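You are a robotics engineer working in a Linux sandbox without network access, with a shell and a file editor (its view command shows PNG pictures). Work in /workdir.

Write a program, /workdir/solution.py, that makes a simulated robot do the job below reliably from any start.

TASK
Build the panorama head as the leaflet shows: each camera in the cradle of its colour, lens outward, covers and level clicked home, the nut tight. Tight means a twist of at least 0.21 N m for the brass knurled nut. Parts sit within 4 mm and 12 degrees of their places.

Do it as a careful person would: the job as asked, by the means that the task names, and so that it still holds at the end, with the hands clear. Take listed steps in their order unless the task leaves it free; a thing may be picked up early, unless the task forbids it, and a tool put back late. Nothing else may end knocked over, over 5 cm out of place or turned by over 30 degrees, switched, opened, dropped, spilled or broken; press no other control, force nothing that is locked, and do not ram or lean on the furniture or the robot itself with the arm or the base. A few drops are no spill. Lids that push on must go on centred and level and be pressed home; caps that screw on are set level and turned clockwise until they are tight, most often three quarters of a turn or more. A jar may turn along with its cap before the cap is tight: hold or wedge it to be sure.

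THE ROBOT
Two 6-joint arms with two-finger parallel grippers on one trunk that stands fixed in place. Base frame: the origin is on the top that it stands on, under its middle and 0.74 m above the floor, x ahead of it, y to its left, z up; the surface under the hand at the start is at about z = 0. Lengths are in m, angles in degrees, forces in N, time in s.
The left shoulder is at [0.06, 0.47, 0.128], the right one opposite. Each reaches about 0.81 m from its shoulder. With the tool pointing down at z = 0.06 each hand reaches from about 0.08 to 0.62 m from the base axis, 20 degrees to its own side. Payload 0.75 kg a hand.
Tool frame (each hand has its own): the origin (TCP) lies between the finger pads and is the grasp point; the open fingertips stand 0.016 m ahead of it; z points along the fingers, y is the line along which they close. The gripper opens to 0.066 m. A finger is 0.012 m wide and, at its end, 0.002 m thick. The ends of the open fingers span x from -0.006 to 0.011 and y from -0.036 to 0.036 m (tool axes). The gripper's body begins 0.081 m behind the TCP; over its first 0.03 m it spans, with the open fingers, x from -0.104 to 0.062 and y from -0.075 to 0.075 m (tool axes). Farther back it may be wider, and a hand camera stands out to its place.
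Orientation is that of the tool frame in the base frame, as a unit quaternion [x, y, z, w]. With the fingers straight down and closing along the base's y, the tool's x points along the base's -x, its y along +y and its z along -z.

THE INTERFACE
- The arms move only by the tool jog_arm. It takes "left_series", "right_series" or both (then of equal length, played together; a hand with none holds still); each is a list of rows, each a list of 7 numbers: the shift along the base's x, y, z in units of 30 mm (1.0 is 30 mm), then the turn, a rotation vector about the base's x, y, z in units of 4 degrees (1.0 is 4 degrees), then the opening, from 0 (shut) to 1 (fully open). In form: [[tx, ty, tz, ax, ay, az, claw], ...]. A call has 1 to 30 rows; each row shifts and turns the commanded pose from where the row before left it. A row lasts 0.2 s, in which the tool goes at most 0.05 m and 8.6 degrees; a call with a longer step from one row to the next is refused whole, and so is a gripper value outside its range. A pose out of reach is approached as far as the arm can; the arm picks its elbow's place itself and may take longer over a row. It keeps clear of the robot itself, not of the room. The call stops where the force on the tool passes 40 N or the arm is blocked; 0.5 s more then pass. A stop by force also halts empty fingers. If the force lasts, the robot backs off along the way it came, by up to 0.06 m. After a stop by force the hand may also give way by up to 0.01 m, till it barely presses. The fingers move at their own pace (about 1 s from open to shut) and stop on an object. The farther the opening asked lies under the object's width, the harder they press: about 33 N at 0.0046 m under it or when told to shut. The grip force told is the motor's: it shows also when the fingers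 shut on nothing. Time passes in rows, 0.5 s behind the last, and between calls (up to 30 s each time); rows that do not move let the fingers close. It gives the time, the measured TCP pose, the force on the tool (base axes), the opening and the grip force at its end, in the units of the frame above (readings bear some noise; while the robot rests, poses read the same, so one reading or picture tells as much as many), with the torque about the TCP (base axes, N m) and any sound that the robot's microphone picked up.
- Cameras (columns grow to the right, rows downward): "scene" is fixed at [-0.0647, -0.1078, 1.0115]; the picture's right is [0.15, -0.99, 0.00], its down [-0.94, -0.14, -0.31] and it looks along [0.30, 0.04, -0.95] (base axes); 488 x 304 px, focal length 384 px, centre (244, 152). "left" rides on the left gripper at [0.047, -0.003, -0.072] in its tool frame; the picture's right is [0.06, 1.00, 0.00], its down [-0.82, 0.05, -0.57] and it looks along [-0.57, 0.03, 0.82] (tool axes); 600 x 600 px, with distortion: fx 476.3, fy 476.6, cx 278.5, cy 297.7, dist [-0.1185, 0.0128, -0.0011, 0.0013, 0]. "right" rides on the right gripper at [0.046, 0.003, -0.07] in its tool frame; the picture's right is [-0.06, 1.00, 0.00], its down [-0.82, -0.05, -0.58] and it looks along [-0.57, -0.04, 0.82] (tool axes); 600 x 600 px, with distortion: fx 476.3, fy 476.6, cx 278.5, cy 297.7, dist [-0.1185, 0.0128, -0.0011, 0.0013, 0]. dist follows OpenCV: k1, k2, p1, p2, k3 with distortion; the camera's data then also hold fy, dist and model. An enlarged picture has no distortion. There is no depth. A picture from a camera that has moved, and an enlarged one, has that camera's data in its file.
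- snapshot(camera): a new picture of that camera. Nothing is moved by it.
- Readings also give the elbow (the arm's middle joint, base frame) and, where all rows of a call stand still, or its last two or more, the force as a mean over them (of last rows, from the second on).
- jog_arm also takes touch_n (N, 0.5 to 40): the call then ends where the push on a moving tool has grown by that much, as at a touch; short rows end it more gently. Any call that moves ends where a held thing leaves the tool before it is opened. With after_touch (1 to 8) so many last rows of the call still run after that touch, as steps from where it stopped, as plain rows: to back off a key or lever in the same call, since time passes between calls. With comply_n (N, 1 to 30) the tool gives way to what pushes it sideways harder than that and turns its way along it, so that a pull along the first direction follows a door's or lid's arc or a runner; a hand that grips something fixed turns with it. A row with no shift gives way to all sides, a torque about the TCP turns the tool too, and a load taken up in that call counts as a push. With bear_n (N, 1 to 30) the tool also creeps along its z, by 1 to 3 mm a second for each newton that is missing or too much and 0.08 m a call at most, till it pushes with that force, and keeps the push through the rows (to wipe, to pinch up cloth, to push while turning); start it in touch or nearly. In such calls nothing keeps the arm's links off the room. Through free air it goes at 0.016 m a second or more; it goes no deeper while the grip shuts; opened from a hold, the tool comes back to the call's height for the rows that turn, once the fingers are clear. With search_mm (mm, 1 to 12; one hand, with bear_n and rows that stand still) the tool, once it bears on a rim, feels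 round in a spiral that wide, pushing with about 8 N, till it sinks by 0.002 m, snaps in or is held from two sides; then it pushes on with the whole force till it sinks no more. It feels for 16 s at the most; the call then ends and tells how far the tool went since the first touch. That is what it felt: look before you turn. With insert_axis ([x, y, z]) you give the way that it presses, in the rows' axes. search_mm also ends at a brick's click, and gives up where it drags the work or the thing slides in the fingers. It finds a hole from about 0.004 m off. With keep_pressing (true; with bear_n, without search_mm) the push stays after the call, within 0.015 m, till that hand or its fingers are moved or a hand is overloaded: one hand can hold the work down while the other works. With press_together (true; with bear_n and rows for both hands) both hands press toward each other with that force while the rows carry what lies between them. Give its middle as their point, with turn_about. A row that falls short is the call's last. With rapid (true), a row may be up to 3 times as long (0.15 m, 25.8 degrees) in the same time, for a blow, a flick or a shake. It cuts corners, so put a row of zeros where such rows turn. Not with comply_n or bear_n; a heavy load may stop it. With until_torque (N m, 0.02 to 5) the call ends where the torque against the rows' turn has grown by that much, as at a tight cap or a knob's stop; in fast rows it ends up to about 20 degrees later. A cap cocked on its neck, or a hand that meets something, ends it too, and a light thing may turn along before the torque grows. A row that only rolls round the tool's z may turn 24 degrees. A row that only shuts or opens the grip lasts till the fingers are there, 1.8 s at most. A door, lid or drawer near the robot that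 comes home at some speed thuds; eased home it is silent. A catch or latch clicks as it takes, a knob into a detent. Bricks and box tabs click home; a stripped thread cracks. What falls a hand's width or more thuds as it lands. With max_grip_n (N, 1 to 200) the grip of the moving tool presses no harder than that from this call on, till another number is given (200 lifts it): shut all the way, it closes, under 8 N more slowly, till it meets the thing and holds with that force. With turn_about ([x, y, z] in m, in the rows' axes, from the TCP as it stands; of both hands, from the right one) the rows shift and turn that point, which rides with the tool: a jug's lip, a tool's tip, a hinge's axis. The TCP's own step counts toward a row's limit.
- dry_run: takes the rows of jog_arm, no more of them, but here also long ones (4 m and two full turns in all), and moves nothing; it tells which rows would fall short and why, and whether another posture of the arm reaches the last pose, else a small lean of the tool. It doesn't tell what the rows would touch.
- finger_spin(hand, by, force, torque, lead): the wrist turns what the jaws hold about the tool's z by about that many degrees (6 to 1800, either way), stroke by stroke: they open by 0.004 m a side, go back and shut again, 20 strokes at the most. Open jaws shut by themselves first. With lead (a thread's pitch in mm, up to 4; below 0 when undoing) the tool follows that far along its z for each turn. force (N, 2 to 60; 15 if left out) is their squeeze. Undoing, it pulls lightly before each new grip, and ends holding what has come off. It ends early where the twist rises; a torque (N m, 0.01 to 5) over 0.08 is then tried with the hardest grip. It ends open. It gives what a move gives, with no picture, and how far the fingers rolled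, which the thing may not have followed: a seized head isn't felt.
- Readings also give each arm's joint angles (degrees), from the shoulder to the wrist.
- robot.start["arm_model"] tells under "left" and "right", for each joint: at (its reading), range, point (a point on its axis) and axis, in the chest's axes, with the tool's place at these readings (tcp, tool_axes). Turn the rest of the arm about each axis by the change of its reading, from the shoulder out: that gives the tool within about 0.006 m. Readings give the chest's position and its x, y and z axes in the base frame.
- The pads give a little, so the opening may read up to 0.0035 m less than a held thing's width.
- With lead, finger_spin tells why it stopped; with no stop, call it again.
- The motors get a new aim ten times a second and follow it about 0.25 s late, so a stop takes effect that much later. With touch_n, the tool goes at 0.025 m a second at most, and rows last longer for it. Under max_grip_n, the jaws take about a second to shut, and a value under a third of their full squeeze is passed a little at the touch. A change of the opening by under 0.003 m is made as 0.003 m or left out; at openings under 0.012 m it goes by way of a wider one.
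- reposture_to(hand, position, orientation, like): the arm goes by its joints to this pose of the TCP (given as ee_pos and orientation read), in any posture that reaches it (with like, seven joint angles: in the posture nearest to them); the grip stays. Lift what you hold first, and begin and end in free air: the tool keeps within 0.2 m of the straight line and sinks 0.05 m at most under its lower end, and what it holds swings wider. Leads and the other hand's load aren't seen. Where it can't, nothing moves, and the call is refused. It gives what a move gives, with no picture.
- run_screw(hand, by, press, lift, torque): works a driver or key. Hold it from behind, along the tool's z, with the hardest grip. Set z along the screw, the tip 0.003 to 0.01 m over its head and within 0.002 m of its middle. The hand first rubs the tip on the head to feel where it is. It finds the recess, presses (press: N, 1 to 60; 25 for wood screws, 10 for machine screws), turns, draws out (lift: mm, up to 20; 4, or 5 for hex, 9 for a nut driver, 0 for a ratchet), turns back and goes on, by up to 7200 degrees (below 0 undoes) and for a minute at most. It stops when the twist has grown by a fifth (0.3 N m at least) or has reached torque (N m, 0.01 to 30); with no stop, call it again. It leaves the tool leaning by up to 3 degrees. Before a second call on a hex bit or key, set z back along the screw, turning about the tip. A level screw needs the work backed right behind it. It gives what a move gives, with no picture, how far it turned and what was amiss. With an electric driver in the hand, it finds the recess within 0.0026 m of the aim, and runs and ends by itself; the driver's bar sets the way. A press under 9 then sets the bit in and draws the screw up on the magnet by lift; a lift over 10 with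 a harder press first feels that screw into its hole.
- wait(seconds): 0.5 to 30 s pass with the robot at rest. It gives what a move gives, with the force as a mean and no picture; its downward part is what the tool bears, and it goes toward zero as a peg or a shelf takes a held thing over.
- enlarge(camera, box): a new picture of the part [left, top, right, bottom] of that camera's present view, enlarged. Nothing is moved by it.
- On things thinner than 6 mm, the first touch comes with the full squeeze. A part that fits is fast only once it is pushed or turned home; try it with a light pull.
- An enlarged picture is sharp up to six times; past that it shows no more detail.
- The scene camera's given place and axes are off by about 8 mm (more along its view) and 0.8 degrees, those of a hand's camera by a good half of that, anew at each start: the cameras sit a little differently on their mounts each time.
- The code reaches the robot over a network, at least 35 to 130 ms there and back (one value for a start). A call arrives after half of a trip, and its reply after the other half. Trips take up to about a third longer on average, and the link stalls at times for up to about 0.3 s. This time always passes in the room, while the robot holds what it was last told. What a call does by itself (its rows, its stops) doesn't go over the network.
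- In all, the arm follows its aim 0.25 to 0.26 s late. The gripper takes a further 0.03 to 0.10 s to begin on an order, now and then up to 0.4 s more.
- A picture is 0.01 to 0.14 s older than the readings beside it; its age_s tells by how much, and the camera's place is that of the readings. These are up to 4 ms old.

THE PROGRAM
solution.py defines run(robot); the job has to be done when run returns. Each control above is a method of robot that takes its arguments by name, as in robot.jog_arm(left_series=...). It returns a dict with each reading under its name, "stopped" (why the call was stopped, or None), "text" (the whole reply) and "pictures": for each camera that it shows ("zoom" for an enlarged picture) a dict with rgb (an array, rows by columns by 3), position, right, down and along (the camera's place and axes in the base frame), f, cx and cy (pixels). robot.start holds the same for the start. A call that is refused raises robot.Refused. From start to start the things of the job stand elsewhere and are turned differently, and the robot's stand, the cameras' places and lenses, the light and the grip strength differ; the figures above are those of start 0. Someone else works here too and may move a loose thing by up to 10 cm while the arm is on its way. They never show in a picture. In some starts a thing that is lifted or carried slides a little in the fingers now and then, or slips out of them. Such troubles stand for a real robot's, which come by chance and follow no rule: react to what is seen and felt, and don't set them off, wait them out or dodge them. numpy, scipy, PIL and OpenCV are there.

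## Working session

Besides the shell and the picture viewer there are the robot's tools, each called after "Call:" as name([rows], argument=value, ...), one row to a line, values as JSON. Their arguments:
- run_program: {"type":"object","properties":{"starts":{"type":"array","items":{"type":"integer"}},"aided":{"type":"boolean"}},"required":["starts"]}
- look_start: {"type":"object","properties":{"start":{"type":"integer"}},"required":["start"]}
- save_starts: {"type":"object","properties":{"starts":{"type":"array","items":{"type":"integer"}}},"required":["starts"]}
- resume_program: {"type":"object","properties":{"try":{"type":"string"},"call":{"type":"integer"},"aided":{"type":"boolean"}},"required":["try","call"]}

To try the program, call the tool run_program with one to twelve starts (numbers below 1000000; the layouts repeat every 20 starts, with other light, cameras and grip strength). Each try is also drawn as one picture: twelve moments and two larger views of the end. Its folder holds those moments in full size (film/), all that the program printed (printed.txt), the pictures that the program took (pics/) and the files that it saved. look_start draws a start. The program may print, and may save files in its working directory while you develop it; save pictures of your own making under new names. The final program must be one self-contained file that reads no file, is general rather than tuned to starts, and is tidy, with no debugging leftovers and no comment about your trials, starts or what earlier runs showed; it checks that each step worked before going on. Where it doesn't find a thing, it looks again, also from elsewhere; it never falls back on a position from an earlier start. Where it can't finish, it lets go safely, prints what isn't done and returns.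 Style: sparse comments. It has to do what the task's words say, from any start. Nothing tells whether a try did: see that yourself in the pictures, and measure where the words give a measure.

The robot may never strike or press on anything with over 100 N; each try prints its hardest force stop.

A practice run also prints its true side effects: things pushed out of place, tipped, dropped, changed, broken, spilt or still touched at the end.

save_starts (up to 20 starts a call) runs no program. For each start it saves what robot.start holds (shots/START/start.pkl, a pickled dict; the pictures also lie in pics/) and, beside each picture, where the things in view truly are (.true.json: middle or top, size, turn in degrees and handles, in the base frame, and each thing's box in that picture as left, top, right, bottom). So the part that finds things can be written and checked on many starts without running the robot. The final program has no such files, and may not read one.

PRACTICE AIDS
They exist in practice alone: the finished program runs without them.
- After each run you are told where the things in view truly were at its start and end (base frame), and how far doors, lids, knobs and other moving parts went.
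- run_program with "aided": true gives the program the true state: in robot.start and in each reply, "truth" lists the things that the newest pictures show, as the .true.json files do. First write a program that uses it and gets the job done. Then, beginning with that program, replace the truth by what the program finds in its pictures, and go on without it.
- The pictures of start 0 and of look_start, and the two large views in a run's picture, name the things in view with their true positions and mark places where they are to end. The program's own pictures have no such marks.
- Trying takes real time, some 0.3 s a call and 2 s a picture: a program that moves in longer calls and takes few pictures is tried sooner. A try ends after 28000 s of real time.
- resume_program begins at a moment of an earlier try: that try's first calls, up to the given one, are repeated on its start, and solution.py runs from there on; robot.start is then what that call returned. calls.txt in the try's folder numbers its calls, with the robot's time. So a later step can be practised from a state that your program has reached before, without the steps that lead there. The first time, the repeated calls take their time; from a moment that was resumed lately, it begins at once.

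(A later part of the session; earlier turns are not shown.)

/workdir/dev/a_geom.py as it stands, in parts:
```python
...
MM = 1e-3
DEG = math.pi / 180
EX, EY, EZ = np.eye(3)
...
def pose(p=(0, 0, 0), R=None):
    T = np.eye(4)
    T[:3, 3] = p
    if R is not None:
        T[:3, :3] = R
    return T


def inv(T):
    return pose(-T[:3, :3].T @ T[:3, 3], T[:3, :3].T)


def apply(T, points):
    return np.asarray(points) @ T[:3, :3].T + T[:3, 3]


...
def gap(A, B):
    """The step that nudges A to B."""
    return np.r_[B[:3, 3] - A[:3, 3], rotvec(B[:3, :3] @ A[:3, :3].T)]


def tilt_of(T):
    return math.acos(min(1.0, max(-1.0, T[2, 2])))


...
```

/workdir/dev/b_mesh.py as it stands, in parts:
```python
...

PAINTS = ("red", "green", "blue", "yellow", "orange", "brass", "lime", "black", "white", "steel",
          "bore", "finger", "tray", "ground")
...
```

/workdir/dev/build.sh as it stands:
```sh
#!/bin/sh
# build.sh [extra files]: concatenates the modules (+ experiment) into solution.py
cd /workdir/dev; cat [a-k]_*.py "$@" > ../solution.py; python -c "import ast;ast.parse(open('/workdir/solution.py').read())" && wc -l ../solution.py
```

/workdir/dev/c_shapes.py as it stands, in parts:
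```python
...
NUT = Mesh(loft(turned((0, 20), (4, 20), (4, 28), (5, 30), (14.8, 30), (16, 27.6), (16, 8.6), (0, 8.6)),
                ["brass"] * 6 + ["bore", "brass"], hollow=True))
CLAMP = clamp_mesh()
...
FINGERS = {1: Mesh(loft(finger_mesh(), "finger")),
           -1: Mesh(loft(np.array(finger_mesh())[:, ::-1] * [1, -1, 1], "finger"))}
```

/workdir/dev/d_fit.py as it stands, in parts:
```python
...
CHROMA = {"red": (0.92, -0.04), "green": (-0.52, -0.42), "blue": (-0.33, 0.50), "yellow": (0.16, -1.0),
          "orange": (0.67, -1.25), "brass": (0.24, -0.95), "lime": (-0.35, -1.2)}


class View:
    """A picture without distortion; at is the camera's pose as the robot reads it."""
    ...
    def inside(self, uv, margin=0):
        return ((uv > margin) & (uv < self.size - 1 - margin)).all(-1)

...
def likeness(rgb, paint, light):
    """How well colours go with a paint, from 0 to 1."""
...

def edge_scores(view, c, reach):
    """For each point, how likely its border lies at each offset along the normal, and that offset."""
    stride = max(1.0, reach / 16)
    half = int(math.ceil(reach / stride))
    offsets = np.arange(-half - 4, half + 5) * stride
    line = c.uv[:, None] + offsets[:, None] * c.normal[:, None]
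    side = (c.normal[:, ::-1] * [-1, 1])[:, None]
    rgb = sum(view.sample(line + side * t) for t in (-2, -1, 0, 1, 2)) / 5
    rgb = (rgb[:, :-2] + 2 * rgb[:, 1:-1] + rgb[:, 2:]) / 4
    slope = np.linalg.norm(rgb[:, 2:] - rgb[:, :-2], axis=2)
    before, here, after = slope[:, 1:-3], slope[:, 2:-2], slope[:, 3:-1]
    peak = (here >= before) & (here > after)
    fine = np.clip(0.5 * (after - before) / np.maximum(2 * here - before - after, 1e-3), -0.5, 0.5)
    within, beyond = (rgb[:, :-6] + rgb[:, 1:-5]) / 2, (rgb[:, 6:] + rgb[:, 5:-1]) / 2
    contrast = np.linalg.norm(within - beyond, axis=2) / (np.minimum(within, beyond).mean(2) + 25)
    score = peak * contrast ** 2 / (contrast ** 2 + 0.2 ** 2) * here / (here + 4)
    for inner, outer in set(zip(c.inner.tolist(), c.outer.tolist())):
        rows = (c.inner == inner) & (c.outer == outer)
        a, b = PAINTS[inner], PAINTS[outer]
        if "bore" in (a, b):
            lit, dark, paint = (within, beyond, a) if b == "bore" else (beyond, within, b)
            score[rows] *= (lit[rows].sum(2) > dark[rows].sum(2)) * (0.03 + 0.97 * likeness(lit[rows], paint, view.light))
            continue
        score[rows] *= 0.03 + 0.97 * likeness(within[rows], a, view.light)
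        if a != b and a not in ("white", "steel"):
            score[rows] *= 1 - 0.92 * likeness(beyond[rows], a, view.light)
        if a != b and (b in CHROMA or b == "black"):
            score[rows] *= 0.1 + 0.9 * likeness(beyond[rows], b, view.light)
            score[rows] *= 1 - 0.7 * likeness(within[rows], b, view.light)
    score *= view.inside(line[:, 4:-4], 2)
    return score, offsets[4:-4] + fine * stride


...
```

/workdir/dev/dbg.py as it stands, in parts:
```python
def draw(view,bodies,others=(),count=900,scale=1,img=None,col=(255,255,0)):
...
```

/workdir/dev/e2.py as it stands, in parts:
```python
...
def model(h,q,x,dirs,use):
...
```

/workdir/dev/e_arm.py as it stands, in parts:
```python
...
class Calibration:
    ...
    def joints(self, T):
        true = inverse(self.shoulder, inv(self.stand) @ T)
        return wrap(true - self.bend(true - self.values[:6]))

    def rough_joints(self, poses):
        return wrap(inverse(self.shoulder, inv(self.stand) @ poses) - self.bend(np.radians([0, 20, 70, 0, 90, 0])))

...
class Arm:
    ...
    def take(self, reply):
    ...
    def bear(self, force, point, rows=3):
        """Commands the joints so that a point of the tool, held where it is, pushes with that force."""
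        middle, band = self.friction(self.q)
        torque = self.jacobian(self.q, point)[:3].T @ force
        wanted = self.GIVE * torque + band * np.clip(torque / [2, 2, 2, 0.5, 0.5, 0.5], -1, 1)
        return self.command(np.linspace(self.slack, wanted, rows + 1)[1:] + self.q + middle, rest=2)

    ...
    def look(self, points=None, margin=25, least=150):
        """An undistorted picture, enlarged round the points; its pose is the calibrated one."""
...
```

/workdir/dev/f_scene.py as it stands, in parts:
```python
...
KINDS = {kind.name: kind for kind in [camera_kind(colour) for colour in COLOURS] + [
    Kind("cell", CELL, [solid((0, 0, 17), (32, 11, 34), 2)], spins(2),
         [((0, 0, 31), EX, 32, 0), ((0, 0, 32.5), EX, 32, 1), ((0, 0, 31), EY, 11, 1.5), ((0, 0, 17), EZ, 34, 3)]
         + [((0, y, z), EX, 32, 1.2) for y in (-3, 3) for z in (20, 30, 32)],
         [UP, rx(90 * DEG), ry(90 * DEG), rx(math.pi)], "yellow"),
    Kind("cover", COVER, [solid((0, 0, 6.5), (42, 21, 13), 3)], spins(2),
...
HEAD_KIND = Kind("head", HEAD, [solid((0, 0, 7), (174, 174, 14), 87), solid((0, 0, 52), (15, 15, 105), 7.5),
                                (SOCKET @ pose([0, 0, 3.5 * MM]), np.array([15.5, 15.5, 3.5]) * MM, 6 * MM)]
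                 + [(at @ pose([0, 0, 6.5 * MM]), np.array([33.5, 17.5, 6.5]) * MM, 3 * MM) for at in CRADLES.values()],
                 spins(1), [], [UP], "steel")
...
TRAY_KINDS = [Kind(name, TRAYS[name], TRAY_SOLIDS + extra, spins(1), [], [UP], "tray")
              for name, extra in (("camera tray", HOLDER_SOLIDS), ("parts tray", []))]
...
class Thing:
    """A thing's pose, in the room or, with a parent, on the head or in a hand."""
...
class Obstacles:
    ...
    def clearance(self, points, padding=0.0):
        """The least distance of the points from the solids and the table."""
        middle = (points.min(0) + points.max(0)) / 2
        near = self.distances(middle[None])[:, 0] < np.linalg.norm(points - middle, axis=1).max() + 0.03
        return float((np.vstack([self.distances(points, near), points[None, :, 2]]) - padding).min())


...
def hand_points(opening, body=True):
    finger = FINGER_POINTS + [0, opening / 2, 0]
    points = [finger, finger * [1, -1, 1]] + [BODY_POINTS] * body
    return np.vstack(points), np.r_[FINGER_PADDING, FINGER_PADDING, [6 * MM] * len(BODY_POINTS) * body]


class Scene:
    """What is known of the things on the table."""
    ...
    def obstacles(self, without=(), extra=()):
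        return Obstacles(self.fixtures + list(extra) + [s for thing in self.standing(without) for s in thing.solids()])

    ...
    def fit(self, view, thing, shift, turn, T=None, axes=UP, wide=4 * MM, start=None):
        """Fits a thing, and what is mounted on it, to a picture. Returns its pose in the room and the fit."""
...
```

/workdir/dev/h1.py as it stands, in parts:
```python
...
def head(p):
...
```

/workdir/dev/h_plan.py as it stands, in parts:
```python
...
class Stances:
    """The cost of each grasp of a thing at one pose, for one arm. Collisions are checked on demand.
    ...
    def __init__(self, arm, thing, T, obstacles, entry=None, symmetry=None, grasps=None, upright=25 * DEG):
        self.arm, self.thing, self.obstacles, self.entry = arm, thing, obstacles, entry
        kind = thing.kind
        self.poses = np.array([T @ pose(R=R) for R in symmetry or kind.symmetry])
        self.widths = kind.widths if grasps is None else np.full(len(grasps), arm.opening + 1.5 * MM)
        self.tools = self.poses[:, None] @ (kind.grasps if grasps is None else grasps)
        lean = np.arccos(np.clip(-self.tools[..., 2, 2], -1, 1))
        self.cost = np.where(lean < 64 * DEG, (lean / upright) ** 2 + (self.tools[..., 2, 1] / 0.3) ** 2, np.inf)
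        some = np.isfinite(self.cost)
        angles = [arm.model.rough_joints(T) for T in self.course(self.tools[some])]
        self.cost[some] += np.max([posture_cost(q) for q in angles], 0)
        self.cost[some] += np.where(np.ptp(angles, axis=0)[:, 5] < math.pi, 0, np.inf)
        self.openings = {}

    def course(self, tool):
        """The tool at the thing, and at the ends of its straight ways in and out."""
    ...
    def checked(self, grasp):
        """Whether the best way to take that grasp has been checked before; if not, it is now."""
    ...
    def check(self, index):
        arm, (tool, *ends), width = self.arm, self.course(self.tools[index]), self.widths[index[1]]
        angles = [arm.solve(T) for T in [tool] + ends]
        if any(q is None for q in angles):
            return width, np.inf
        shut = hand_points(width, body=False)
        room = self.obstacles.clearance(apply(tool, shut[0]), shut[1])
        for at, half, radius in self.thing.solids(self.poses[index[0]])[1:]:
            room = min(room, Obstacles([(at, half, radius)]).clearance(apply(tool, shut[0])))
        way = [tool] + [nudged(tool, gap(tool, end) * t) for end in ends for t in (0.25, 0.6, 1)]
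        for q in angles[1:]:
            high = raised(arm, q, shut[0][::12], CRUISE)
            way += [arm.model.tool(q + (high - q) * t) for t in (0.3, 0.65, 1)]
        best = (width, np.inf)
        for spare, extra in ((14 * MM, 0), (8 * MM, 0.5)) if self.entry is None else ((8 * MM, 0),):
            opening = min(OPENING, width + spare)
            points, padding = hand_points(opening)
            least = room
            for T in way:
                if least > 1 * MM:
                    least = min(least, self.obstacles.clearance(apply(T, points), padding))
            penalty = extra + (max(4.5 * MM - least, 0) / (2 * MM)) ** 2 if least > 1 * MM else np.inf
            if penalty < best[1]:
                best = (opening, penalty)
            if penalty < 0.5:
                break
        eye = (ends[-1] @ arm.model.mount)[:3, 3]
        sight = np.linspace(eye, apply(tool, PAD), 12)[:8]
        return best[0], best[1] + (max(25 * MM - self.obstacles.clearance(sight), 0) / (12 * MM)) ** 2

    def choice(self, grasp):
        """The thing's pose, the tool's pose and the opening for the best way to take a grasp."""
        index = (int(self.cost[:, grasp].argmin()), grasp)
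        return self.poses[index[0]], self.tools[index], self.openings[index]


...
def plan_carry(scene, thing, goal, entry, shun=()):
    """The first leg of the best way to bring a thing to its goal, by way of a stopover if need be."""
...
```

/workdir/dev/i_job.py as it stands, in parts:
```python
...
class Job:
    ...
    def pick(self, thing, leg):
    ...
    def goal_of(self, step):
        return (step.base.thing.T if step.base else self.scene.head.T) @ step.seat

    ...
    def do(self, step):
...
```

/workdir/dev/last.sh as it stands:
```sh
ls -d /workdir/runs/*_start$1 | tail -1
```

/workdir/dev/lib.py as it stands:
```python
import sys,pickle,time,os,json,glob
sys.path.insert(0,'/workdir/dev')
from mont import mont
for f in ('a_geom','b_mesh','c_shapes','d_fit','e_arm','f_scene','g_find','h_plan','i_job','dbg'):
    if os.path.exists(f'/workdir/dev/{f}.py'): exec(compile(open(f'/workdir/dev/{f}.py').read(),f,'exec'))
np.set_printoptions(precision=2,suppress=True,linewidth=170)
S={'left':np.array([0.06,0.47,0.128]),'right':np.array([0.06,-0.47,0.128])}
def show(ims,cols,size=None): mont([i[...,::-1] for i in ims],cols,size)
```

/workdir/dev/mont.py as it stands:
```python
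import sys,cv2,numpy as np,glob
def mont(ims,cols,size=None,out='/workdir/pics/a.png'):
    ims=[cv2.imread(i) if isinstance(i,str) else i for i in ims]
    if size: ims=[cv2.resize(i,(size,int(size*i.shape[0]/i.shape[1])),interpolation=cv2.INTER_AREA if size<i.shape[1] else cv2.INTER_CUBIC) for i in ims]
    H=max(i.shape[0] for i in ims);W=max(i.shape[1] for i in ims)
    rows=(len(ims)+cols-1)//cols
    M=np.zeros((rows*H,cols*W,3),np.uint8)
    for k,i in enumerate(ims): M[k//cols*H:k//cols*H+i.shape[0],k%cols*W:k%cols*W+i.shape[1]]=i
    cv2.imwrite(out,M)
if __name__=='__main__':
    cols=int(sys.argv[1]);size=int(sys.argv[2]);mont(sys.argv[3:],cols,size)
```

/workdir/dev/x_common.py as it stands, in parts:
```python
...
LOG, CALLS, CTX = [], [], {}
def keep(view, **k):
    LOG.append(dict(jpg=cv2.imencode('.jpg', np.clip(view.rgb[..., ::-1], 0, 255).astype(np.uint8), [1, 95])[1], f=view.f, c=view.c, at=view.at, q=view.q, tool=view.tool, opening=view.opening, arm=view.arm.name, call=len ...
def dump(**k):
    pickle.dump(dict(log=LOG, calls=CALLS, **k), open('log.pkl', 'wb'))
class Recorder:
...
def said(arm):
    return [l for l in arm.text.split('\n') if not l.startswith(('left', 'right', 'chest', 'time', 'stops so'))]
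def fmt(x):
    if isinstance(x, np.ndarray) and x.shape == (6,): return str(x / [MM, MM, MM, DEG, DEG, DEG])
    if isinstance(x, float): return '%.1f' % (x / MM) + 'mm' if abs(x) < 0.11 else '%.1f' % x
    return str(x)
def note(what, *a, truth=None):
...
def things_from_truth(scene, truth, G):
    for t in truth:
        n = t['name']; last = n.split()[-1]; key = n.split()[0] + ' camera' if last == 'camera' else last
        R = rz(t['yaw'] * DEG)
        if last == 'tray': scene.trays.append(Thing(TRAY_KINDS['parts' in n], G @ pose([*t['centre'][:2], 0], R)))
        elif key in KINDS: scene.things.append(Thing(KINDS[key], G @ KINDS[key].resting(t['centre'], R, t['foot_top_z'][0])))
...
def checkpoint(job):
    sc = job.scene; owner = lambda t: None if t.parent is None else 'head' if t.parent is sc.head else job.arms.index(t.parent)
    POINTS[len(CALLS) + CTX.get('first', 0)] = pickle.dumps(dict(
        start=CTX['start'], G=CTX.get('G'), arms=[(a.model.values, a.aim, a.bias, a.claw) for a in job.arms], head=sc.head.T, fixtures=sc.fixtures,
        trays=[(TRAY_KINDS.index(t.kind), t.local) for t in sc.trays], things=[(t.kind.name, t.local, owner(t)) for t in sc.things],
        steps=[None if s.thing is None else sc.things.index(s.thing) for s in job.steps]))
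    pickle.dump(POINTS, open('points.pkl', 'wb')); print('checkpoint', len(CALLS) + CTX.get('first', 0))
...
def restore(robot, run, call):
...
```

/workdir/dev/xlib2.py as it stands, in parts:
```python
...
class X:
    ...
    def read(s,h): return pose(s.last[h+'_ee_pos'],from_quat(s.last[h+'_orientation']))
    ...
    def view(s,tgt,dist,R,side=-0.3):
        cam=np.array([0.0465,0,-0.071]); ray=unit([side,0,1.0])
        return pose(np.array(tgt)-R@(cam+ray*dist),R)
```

Call:
run_program(starts=[2], aided=true)

```text
start 2: the program crashed; ended at 397 s after 240 calls; force stops 0; side effects: pn cell2 is still touched; picture: runs/015_start2/film.png
truly, at the start (base frame, m): round steel head middle [0.368, 0.0, 0.052], turned -90.0 degrees; red mini camera middle [0.282, 0.198, 0.026], turned 77.0 degrees; yellow power cell middle [0.345, 0.163, 0.021], turned 42.0 degrees; green mini camera middle [0.401, 0.244, 0.026], turned -23.0 degrees; yellow power cell middle [0.278, 0.324, 0.021], turned 4.0 degrees; blue mini camera middle [0.467, 0.263, 0.026], turned -92.0 degrees; yellow power cell middle [0.414, 0.304, 0.021], turned -80.0 degrees; silver spacer tube middle [0.338, -0.169, 0.033], turned -90.0 degrees; orange three-armed clamp middle [0.445, -0.193, 0.013], turned 7.0 degrees; black cell cover middle [0.291, -0.164, 0.011], turned 51.0 degrees; black cell cover middle [0.148, -0.245, 0.007], turned -146.0 degrees; black cell cover middle [0.075, -0.316, 0.007], turned -56.0 degrees; brass knurled nut middle [0.391, -0.324, 0.012], turned -169.0 degrees; white bubble level middle [0.369, -0.279, 0.015], turned -67.0 degrees; green camera tray middle [0.385, 0.224, 0.007], turned -93.0 degrees; green clamp parts tray middle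 [0.368, -0.235, 0.005], turned -90.0 degrees
truly, at the end (base frame, m): round steel head middle [0.368, 0.0, 0.052], turned -90.0 degrees; red mini camera middle [0.312, 0.001, 0.036], turned -90.0 degrees; yellow power cell middle [0.394, 0.047, 0.05], turned -30.0 degrees; green mini camera middle [0.395, -0.047, 0.036], turned 30.0 degrees; yellow power cell middle [0.278, 0.324, 0.021], turned 4.0 degrees; blue mini camera middle [0.395, 0.049, 0.036], turned 150.0 degrees; yellow power cell middle [0.26, 0.422, 0.176], turned -90.0 degrees; silver spacer tube middle [0.367, 0.001, 0.043], turned -84.0 degrees; orange three-armed clamp middle [0.445, -0.193, 0.013], turned 7.0 degrees; black cell cover middle [0.291, -0.164, 0.011], turned 51.0 degrees; black cell cover middle [0.148, -0.245, 0.007], turned -146.0 degrees; black cell cover middle [0.075, -0.316, 0.007], turned -56.0 degrees; brass knurled nut middle [0.391, -0.324, 0.012], turned -169.0 degrees; white bubble level middle [0.335, -0.057, 0.025], turned -76.0 degrees; towel middle [0.351, 0.515, 0.029], its own corners [[0.446, 0.472, 0.005], [0.413, 0.565, 0.001], [0.267, 0.523, 0.001], [0.308, 0.459, 0.001]], 29% lying open; teal t-shirt middle [0.358, -0.556, 0.032], its own corners (two of the hem, then the upper outer ends) [[0.343, -0.47, 0.002], [0.361, -0.548, 0.001], [0.259, -0.604, 0.001], [0.431, -0.499, 0.001]], the middle of its top edge [0.33, -0.646, 0.002], 21% lying open
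ell found 0.95/198 [-0.   0.  -0.1  0.2  0.1 -0.1]
 214 head #41 head found 0.60/97 [ 0.4 -1.1 -0.2 -0.1  0.   0.2]
 214 base #42 blue camera found 0.88/75 [ 0.1  0.4  0.1 -0.  -0.   0. ]
 218 aimed 0.5 32.1mm
 219 aimed 0.5 29.2mm [ 0.3 -0.6 29.2 -0.1 -0.7  0.2] | true-est [-0.1  0.9  0.3] tilt 1 z [0.061, 0.096]
 220 entered 19.2mm [-1.1  0.3 19.2  0.8 -0.2  0.2] [-2.8  4.5 -0.8] | true-est [0.1 1.3 0.3] tilt 1 z [0.052, 0.086]
 221 down 8.6mm [-0.8  0.8  8.6  0.3  0.  -0.2] [ 2.5 -3.7  1.1]
 222 seated 0.5mm [-0.7  0.9  0.5  0.3  0.   0.3] [ 1.3 -1.6  5.5] | true-est [-0.3  0.6 -0.1] tilt 0 z [0.033, 0.067]
 223 borne 6 0.4mm [-0.8  0.8  0.4  0.1  0.1  0.3] [ 5.2 -6.5 12.2] [] | true-est [-0.2  0.6  0. ] tilt 0 z [0.033, 0.067]
 227 after #43 cell found 0.73/164 [-0.1  0.6  0.4 -0.5 -0.   0.1] | true-est [0.  1.4 0.4] tilt 0 z [0.033, 0.067]
checkpoint 227
 227 PLAN the cell of the green camera left 5.1 False 15.0
 230 inspect #44 cell found 0.99/218 [ 0.9 -0.  -0.3  0.3 -0.5  0.1]
 235 settled 1.0 [ 0.6 -0.6 -0.8 -0.2 -0.5 -0.1]
 236 inspect #45 cell found 0.99/220 [-0.   0.1  0.4  0.1 -0.1  0.1]
 237 grip 31.3mm 32.0mm
SETBACK it cannot be fitted as it is held
Traceback (most recent call last):
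  File "solution.py", line 1555, in run
    job.do(step); break
    ~~~~~~^^^^^^
  File "solution.py", line 1466, in do
    self.insert(leg.arm, thing, step)
    ~~~~~~~~~~~^^^^^^^^^^^^^^^^^^^^^^
  File "solution.py", line 1384, in insert
    turn = self.seating(arm, thing, self.goal_of(step), step.entry)
  File "solution.py", line 1380, in seating
    raise Setback("it cannot be fitted as it is held")
<run_path>.Setback: it cannot be fitted as it is held

During handling of the above exception, another exception occurred:

Traceback (most recent call last):
  File "solution.py", line 1557, in run
    print('SETBACK', e); refresh(job)
                         ~~~~~~~^^^^^
  File "solution.py", line 1534, in refresh
    job.robot.snapshot(camera='scene'); sc = Scene(job.arms); things_from_truth(sc, job.robot.truth, CTX['G'])
                                                              ~~~~~~~~~~~~~~~~~^^^^^^^^^^^^^^^^^^^^^^^^^^^^^^^
  File "solution.py", line 1507, in things_from_truth
    R = rz(t['yaw'] * DEG)
           ~^^^^^^^
KeyError: 'yaw'
```

```bash
cd /workdir; head -1 runs/015_start2/printed.txt; grep -E "SETBACK|checkpoint|heard" runs/015_start2/printed.txt | cut -c1-150; tail -3 runs/015_start2/calls.txt | cut -c1-200
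```

```text
/workdir/runs/015_start2 True
checkpoint 63
  98 borne 10 0.2mm [-0.1 -0.   0.2  0.1 -0.5  0.1] [ 1.4  2.3 11.2] ['heard: snap'] | true-est [ 0.2  0.3 -0.1] tilt 0 z [0.014, 0.036]
checkpoint 102
checkpoint 139
checkpoint 170
checkpoint 200
checkpoint 227
SETBACK it cannot be fitted as it is held
    print('SETBACK', e); refresh(job)
238 391.6 s jog_arm
239 396.8 s jog_arm
240 396.9 s snapshot
```

```bash
cd /workdir; cat > dev/off.py <<'E'
from lib import *
exec(open('/workdir/dev/x_common.py').read())
class Dummy: pass
def offline(run,call):
    L=pickle.load(open(f'/workdir/runs/{run}/log.pkl','rb'));r=Dummy();r.start=L['calls'][call-1-L.get('first',0)][2]
    if 'left_ee_pos' not in r.start: r.start=[c[2] for c in L['calls'][:call] if 'left_ee_pos' in c[2]][-1]
    return restore(r,run,call),L
E
cat > /tmp/a.py <<'E'
from off import *
job,L=offline('015_start2',227);sc=job.scene
st=job.steps[6];o=[(plan_carry(sc,t,job.goal_of(st),st.entry),t) for t in sc.things if t.kind is st.kind and t.parent is None]
leg,t=min(o,key=lambda x:x[0].cost);print([x[0].cost for x in o])
arm=leg.arm;pl=Stances(arm,t,job.goal_of(st),sc.obstacles([t]),st.entry,upright=17*DEG)
while not pl.checked(leg.grasp):pass
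P,tool,op=pl.choice(leg.grasp);print(pl.cost[:,leg.grasp],leg.pick.cost[:,leg.grasp],t.kind.costs[leg.grasp])
for T in pl.course(tool): print(np.degrees(arm.model.joints(T)),np.degrees(arm.model.rough_joints(T)))
print(np.degrees(arm.model.values[:10]))
p,pad=hand_points(op);print(sc.obstacles([t]).clearance(apply(tool,p),pad))
E
PYTHONPATH=dev python /tmp/a.py
```

```text
Traceback (most recent call last):
  File "/tmp/a.py", line 1, in <module>
    from off import *
  File "/workdir/dev/off.py", line 1, in <module>
    from lib import *
  File "/workdir/dev/lib.py", line 3, in <module>
    from mont import mont
  File "/workdir/dev/mont.py", line 1, in <module>
    import sys,cv2,numpy as np,glob
ModuleNotFoundError: No module named 'cv2'
```

```bash
cd /workdir; echo $PYTHONPATH; cp /tmp/a.py dev/_a.py; python dev/_a.py
```

```text
[5.148447770627254, 5.147903146370059]
[3.9 inf] [0.8 0.2] 1.0
[-58.1  48.2  44.9   2.2  70.7   1.6] [-58.1  48.2  44.9   2.2  70.7   1.6]
[-58.1  48.1  39.4   2.2  76.3   1.5] [-58.1  48.2  39.4   2.2  76.2   1.5]
[ 0.8 -0.4  0.  -2.9  1.3  0.9  0.   0.  -0.  -0.1]
0.0014798150947691897
```

```bash
cd /workdir; python - <<'E'
p='/workdir/dev/h_plan.py'; s=open(p).read()
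s=s.replace("""        self.arm, self.thing, self.obstacles, self.entry = arm, thing, obstacles, entry
""","""        self.arm, self.thing, self.obstacles, self.entry = arm, thing, obstacles, entry
        self.least = 1 * MM if grasps is None else -3 * MM
""")
s=s.replace("if least > 1 * MM:","if least > self.least:").replace("if least > 1 * MM else","if least > self.least else")
open(p,'w').write(s)
p='/workdir/dev/x_common.py'; s=open(p).read()
s=s.replace("""    for t in truth:
        n = t['name']""","""    for t in truth:
        if 'yaw' not in t: continue
        n = t['name']""")
s=s.replace("calls=CALLS, **k","calls=CALLS, first=CTX.get('first', 0), **k")
open(p,'w').write(s)
E
cat > dev/t8.py <<'E'


def run(robot):
    robot = Recorder(robot); job = restore(robot, '015_start2', 63)
    try:
        job.do(job.steps[-2]); checkpoint(job)
        KINDS['nut'].grasps[:, :3, 3] += KINDS['nut'].grasps[:, :3, 0] * 2.5 * MM
        KINDS['nut'].costs += 20 * (1 + KINDS['nut'].grasps[:, 2, 2]) * 100
        arm, nut = job.do(job.steps[-1]); point = nut.local[:3, 3]
        print('local', nut.local[:3, 3] / MM, np.degrees(arm.q))
        for f in (2, 5):
            arm.bear(-f * EZ, point); note('borne', f, nut.T[2, 3], gap(job.scene.head.T, nut.T), arm.force, said(arm), truth=nut)
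        arm.bear(-0 * EZ, point)
        checkpoint(job)
        for k in range(3):
            arm.take(robot.finger_spin(hand=arm.name, by=360, force=15, torque=0.3, lead=1.25)); print(said(arm), arm.opening, np.degrees(arm.q), arm.T[:3, 3] / MM, arm.moment)
            v = arm.look(); keep(v); print([t for t in robot.truth if 'nut' in t['name']])
    finally:
        dump(values=[a.model.values for a in job.arms], G=CTX.get('G'))
E
sh dev/build.sh x_common.py t8.py
```

```text
1550 ../solution.py
```

Call:
resume_program(try="015_start2", call=63, aided=true)

```text
start 2: the program crashed; ended at 205 s after 49 calls; force stops 0; side effects: pn nut is still touched; picture: runs/016_start2/film.png
truly, at the start (base frame, m): round steel head middle [0.368, 0.0, 0.052], turned -90.0 degrees; red mini camera middle [0.282, 0.198, 0.026], turned 77.0 degrees; yellow power cell middle [0.345, 0.163, 0.021], turned 42.0 degrees; green mini camera middle [0.401, 0.244, 0.026], turned -23.0 degrees; yellow power cell middle [0.278, 0.324, 0.021], turned 4.0 degrees; blue mini camera middle [0.467, 0.263, 0.026], turned -92.0 degrees; yellow power cell middle [0.414, 0.304, 0.021], turned -80.0 degrees; silver spacer tube middle [0.338, -0.169, 0.033], turned -90.0 degrees; orange three-armed clamp middle [0.445, -0.193, 0.013], turned 7.0 degrees; black cell cover middle [0.291, -0.164, 0.011], turned 51.0 degrees; black cell cover middle [0.148, -0.245, 0.007], turned -146.0 degrees; black cell cover middle [0.075, -0.316, 0.007], turned -56.0 degrees; brass knurled nut middle [0.391, -0.324, 0.012], turned -169.0 degrees; white bubble level middle [0.369, -0.279, 0.015], turned -67.0 degrees; green camera tray middle [0.385, 0.224, 0.007], turned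 -93.0 degrees; green clamp parts tray middle [0.368, -0.235, 0.005], turned -90.0 degrees
truly, at the end (base frame, m): round steel head middle [0.368, 0.0, 0.052], turned -90.0 degrees; red mini camera middle [0.282, 0.198, 0.026], turned 77.0 degrees; yellow power cell middle [0.345, 0.163, 0.021], turned 42.0 degrees; green mini camera middle [0.401, 0.244, 0.026], turned -23.0 degrees; yellow power cell middle [0.278, 0.324, 0.021], turned 4.0 degrees; blue mini camera middle [0.467, 0.263, 0.026], turned -92.0 degrees; yellow power cell middle [0.414, 0.304, 0.021], turned -80.0 degrees; silver spacer tube middle [0.367, 0.001, 0.043], turned -84.0 degrees; orange three-armed clamp middle [0.374, -0.011, 0.081], turned 30.0 degrees; black cell cover middle [0.292, -0.164, 0.011], turned 51.0 degrees; black cell cover middle [0.148, -0.245, 0.007], turned -146.0 degrees; black cell cover middle [0.075, -0.316, 0.007], turned -56.0 degrees; brass knurled nut middle [0.367, 0.0, 0.138], turned -132.0 degrees; white bubble level middle [0.37, -0.279, 0.015], turned -68.0 degrees; towel middle [0.351, 0.515, 0.029], its own corners [[0.446, 0.472, 0.005], [0.413, 0.565, 0.001], [0.267, 0.523, 0.001], [0.308, 0.459, 0.001]], 29% lying open; green camera tray middle [0.385, 0.224, 0.007], turned -93.0 degrees
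   0 PLAN the clamp right 1.1 False 7.5
   2 inspect #0 clamp found 0.91/157 [ 0.1  0.  -0.8  0.1 -0.1 -0.5]
   8 settled 0.6 [-0.1  0.2 -0.6  0.2  0.3 -0.1]
   9 inspect #1 clamp found 0.92/131 [ 0.1  0.   0.1 -0.  -0.  -0.1]
  10 grip 28.5mm 30.0mm
  13 in hand #2 clamp found 0.74/143 [-0.1 -1.   0.3  0.   0.7 -7.4]
  13 head #3 head found 0.76/153 [ 0.3  0.2 -0.1 -0.   0.   0. ]
  15 in hand #4 clamp found 0.79/143 [ 0.   0.  -0.   0.  -0.1 -0. ]
  15 head #5 head found 0.78/116 [-0.1 -0.2  0.1  0.   0.   0. ]
  25 aimed 5.3 38.8mm
  30 aimed 0.7 33.9mm [ 0.3  0.  33.9  0.   0.4 -0.2] | true-est [-0.4  0.5  0.3] tilt 0 z [0.105, 0.124]
  31 entered 27.4mm [-2.  -0.9 27.4 -0.4  1.2  0.1] [-0.1  0.3  1.1] | true-est [-0.3  0.3 -0.2] tilt 1 z [0.098, 0.119]
  32 down 4.4mm [ 0.3 -0.5  4.4 -0.4 -0.   0.1] [6.1 9.2 0.2]
  33 seated -0.3mm [ 0.7 -0.8 -0.3 -0.  -0.1  0. ] [4.9 8.  2. ] | true-est [-0.7  0.2  0.4] tilt 0 z [0.071, 0.09]
  34 borne 6 -0.6mm [ 0.7 -0.8 -0.6  0.  -0.2 -0.1] [ 2.6  4.1 11.7] [] | true-est [-0.7  0.3  0.7] tilt 0 z [0.072, 0.09]
  38 after #6 clamp found 0.63/150 [ 0.2 -0.3 -0.6  0.1 -0.1 -0.5] | true-est [-0.1 -0.6  0.2] tilt 0 z [0.072, 0.09]
checkpoint 101
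  38 PLAN the nut right 1.4 False 0.0mm
  41 inspect #7 nut found 0.68/134 [-0.4 -0.3 -0.  -2.6  0.1 -0.6]
  43 settled 0.9 [-0.2 -0.9  0.1  0.1  0.3 -0.1]
  44 inspect #8 nut found 0.86/128 [-0.2  0.1 -0.1  0.8  1.  -1.6]
  45 grip 28.5mm 30.0mm
  49 in hand #9 nut found 0.38/116 [-0.  -0.5 -1.8  1.1 -0.9  0.9]
Traceback (most recent call last):
  File "solution.py", line 1540, in run
    arm, nut = job.do(job.steps[-1]); point = nut.local[:3, 3]
               ~~~~~~^^^^^^^^^^^^^^^
  File "solution.py", line 1467, in do
    self.insert(leg.arm, thing, step)
    ~~~~~~~~~~~^^^^^^^^^^^^^^^^^^^^^^
  File "solution.py", line 1404, in insert
    self.measure(arm, thing, step, 5 * MM)
    ~~~~~~~~~~~~^^^^^^^^^^^^^^^^^^^^^^^^^^
  File "solution.py", line 1364, in measure
    raise Setback("it is not in the fingers as it was")
<run_path>.Setback: it is not in the fingers as it was
```

```bash
cd /workdir; d=$(sh dev/last.sh 2); echo $d; cut -c1-400 $d/printed.txt | head -32
```

```text
/workdir/runs/016_start2
   0 PLAN the clamp right 1.1 False 7.5
   2 inspect #0 clamp found 0.91/157 [ 0.1  0.  -0.8  0.1 -0.1 -0.5]
   8 settled 0.6 [-0.1  0.2 -0.6  0.2  0.3 -0.1]
   9 inspect #1 clamp found 0.92/131 [ 0.1  0.   0.1 -0.  -0.  -0.1]
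  10 grip 28.5mm 30.0mm
  13 in hand #2 clamp found 0.74/143 [-0.1 -1.   0.3  0.   0.7 -7.4]
  13 head #3 head found 0.76/153 [ 0.3  0.2 -0.1 -0.   0.   0. ]
  15 in hand #4 clamp found 0.79/143 [ 0.   0.  -0.   0.  -0.1 -0. ]
  15 head #5 head found 0.78/116 [-0.1 -0.2  0.1  0.   0.   0. ]
  25 aimed 5.3 38.8mm
  30 aimed 0.7 33.9mm [ 0.3  0.  33.9  0.   0.4 -0.2] | true-est [-0.4  0.5  0.3] tilt 0 z [0.105, 0.124]
  31 entered 27.4mm [-2.  -0.9 27.4 -0.4  1.2  0.1] [-0.1  0.3  1.1] | true-est [-0.3  0.3 -0.2] tilt 1 z [0.098, 0.119]
  32 down 4.4mm [ 0.3 -0.5  4.4 -0.4 -0.   0.1] [6.1 9.2 0.2]
  33 seated -0.3mm [ 0.7 -0.8 -0.3 -0.  -0.1  0. ] [4.9 8.  2. ] | true-est [-0.7  0.2  0.4] tilt 0 z [0.071, 0.09]
  34 borne 6 -0.6mm [ 0.7 -0.8 -0.6  0.  -0.2 -0.1] [ 2.6  4.1 11.7] [] | true-est [-0.7  0.3  0.7] tilt 0 z [0.072, 0.09]
  38 after #6 clamp found 0.63/150 [ 0.2 -0.3 -0.6  0.1 -0.1 -0.5] | true-est [-0.1 -0.6  0.2] tilt 0 z [0.072, 0.09]
checkpoint 101
  38 PLAN the nut right 1.4 False 0.0mm
  41 inspect #7 nut found 0.68/134 [-0.4 -0.3 -0.  -2.6  0.1 -0.6]
  43 settled 0.9 [-0.2 -0.9  0.1  0.1  0.3 -0.1]
  44 inspect #8 nut found 0.86/128 [-0.2  0.1 -0.1  0.8  1.  -1.6]
  45 grip 28.5mm 30.0mm
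  49 in hand #9 nut found 0.38/116 [-0.  -0.5 -1.8  1.1 -0.9  0.9]
Traceback (most recent call last):
  File "solution.py", line 1540, in run
    arm, nut = job.do(job.steps[-1]); point = nut.local[:3, 3]
               ~~~~~~^^^^^^^^^^^^^^^
  File "solution.py", line 1467, in do
```

```bash
cd /workdir
cat >> dev/off.py <<'E'
def view_of(l,arm=None):
    v=View.__new__(View);v.rgb=cv2.imdecode(l['jpg'],1)[...,::-1].astype(np.float32);v.f,v.c,v.at,v.q,v.tool,v.opening=(l[k] for k in('f','c','at','q','tool','opening'))
    v.size=np.array(v.rgb.shape[1::-1]);v.light=float(np.percentile(v.rgb[::6,::6].mean(2),80));v.arm=arm;return v
ALL=dict(KINDS,head=HEAD_KIND,**{k.name:k for k in TRAY_KINDS})
def fingers(v): return [(m,inv(v.at)@v.tool@pose([0,s*v.opening/2,0])) for s,m in FINGERS.items()]
def rundir(n): return sorted(glob.glob('/workdir/runs/%s*'%n))[0]
E
cat > dev/see.py <<'E'
from off import *
L=pickle.load(open(rundir(sys.argv[1])+'/log.pkl','rb'))['log'];ims=[]
for i in map(int,sys.argv[2:]):
    l=L[i];v=view_of(l)
    im=draw(v,[(ALL[l['kind']].mesh,inv(v.at)@l['T'])] if 'T' in l else [],fingers(v),count=220)
    cv2.putText(im,'%d %s %s %.2f'%(i,l.get('what'),l.get('kind'),l.get('found',0)),(5,20),0,0.6,(255,0,255),2);ims.append(im)
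show(ims,min(3,len(ims)) if len(ims)!=4 else 2,520)
E
python dev/see.py 016 7 8 9 4 5 6
```

```text
(no output)
```

View /workdir/pics/a.png

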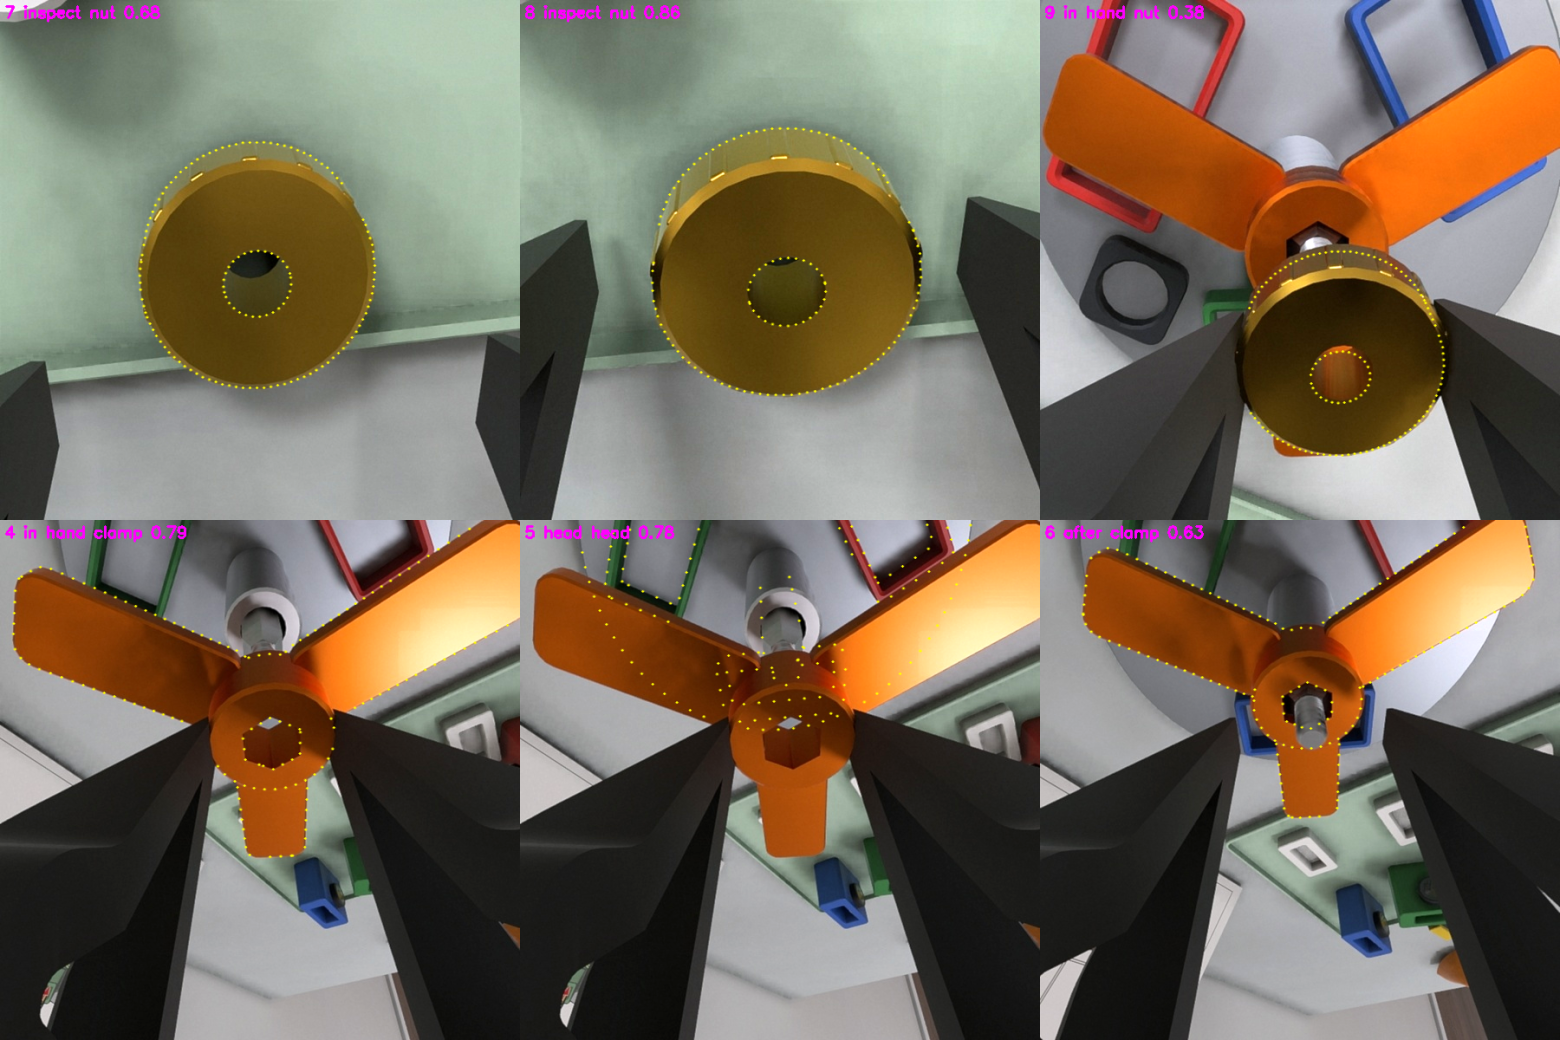

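```bash
cd /workdir; python - <<'E'
p='/workdir/dev/d_fit.py'; s=open(p).read()
old=s[s.index("    for inner, outer in set(zip(c.inner.tolist()"):s.index("    score *= view.inside(line")]
new='''    for inner, outer in set(zip(c.inner.tolist(), c.outer.tolist())):
        rows = (c.inner == inner) & (c.outer == outer)
        score[rows] *= border_likeness(within[rows], beyond[rows], PAINTS[inner], PAINTS[outer], view.light)
'''
s=s.replace(old,new)
s=s.replace('''def edge_scores(''','''def border_likeness(within, beyond, a, b, light):
    """How well the colours on the two sides of an edge go with the paints a and b."""
    if a == "bore":
        within, beyond, a, b = beyond, within, b, a
    score = 0.03 + 0.97 * likeness(within, a, light)
    if b == "bore":
        return score * np.where(within.sum(-1) > beyond.sum(-1), 1, 0.5 if a in SHINY else 0)
    if a == b or {a, b} <= WARM:
        return np.maximum(score, 0.4 * (a in SHINY))
    if a not in ("white", "steel"):
        score *= 1 - 0.92 * likeness(beyond, a, light)
    if b in CHROMA or b == "black":
        score *= (0.1 + 0.9 * likeness(beyond, b, light)) * (1 - 0.7 * likeness(within, b, light))
    return score


def edge_scores(''')
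s=s.replace('''"lime": (-0.35, -1.2)}
''','''"knurl": (0.2, -0.7), "lime": (-0.35, -1.2)}
SHINY = {"brass", "knurl", "steel"}
WARM = {"brass", "knurl", "yellow", "orange"}
''')
open(p,'w').write(s)
p='/workdir/dev/b_mesh.py'; s=open(p).read()
s=s.replace('"brass", "lime"','"brass", "knurl", "lime"')
open(p,'w').write(s)
p='/workdir/dev/c_shapes.py'; s=open(p).read()
s=s.replace('["brass"] * 6 + ["bore", "brass"]','["knurl"] * 5 + ["brass", "bore", "brass"]')
open(p,'w').write(s)
E
cat >> dev/off.py <<'E'
def scene_of(l):
    class A: pass
    sc=Scene([]);v=view_of(l,A());sc.arms=[v.arm];v.arm.T=v.tool;thing=None
    for n,T in l['scene']:
        t=Thing(ALL[n],T)
        if n=='head': sc.head=t
        elif 'tray' in n: sc.trays.append(t)
        else: sc.things.append(t)
        if n==l['kind'] and np.allclose(T,l['T0']): thing=t
    return sc,v,thing
E
cat > dev/_a.py <<'E'
from off import *
L=pickle.load(open(rundir('016')+'/log.pkl','rb'))['log'];ims=[]
for i in (7,8,9):
    l=L[i];sc,v,t=scene_of(l)
    if i<9: T,fit=sc.fit(v,t,np.array([5, 5, 1.5]) * MM, np.array([3, 3, 8]) * DEG, wide=5*MM)
    else: T,fit=sc.fit(v,t,np.array([2.5, 1, 2.5]) * MM, np.array([3, 6, 4]) * DEG, axes=v.tool[:3, :3],wide=5*MM)
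    print(fit.found,fmt(gap(t.T,T)),np.degrees(tilt_of(T)))
    ims.append(draw(v,[(t.kind.mesh,inv(v.at)@T)],fingers(v),count=220))
show(ims,3,520)
E
python dev/_a.py
```

```text
0.86875 [-0.4  0.2  1.1 -2.2  0.1 -0.7] 2.192652693587899
0.8734177215189873 [-0.   0.1  0.4 -0.7  0.2 -0.7] 3.272122802764991
0.9054054054054054 [-1.   0.9  1.  -0.1 -1.4  0.7] 3.5043391028552193
```

View /workdir/pics/a.png

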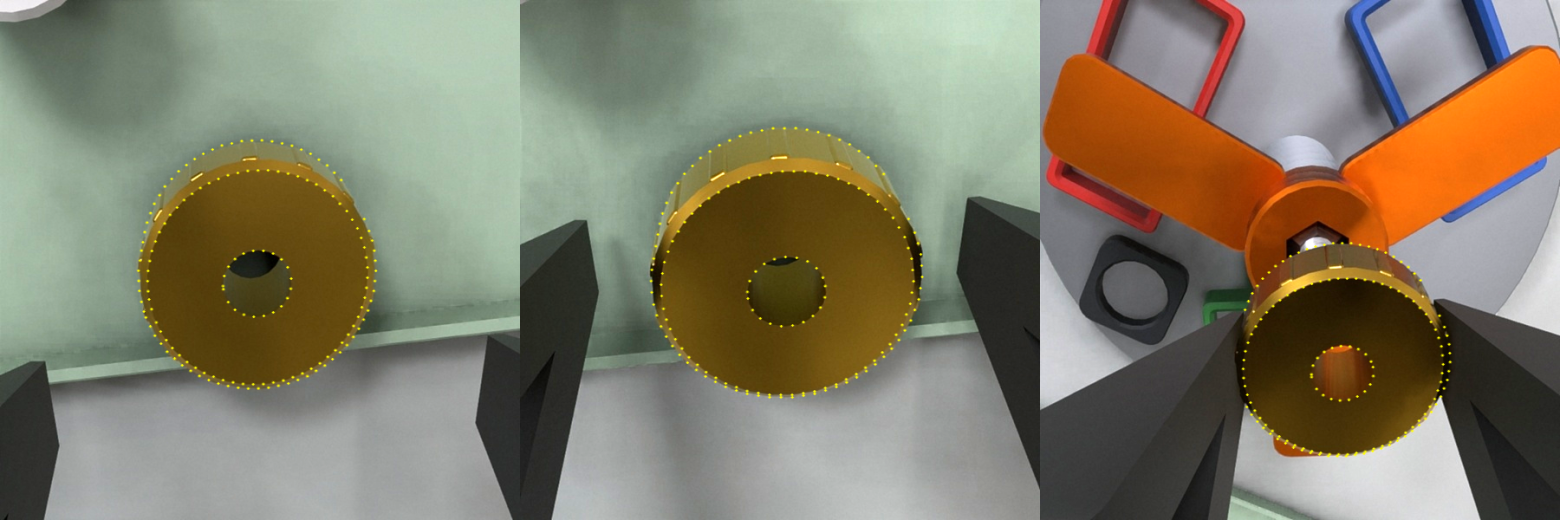

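```bash
cd /workdir; head -3 runs/016_start2/calls.txt; tail -2 runs/016_start2/calls.txt; sed -i "s/restore(robot, '015_start2', 63)/restore(robot, '016_start2', 101)/; s/        job.do(job.steps\[-2\]); checkpoint(job)//" dev/t8.py; sh dev/build.sh x_common.py t8.py
```

```text
1 0.1 s enlarge
2 1.5 s reposture_to
3 2.3 s reposture_to
111 204.7 s jog_arm
112 204.8 s enlarge
1558 ../solution.py
```

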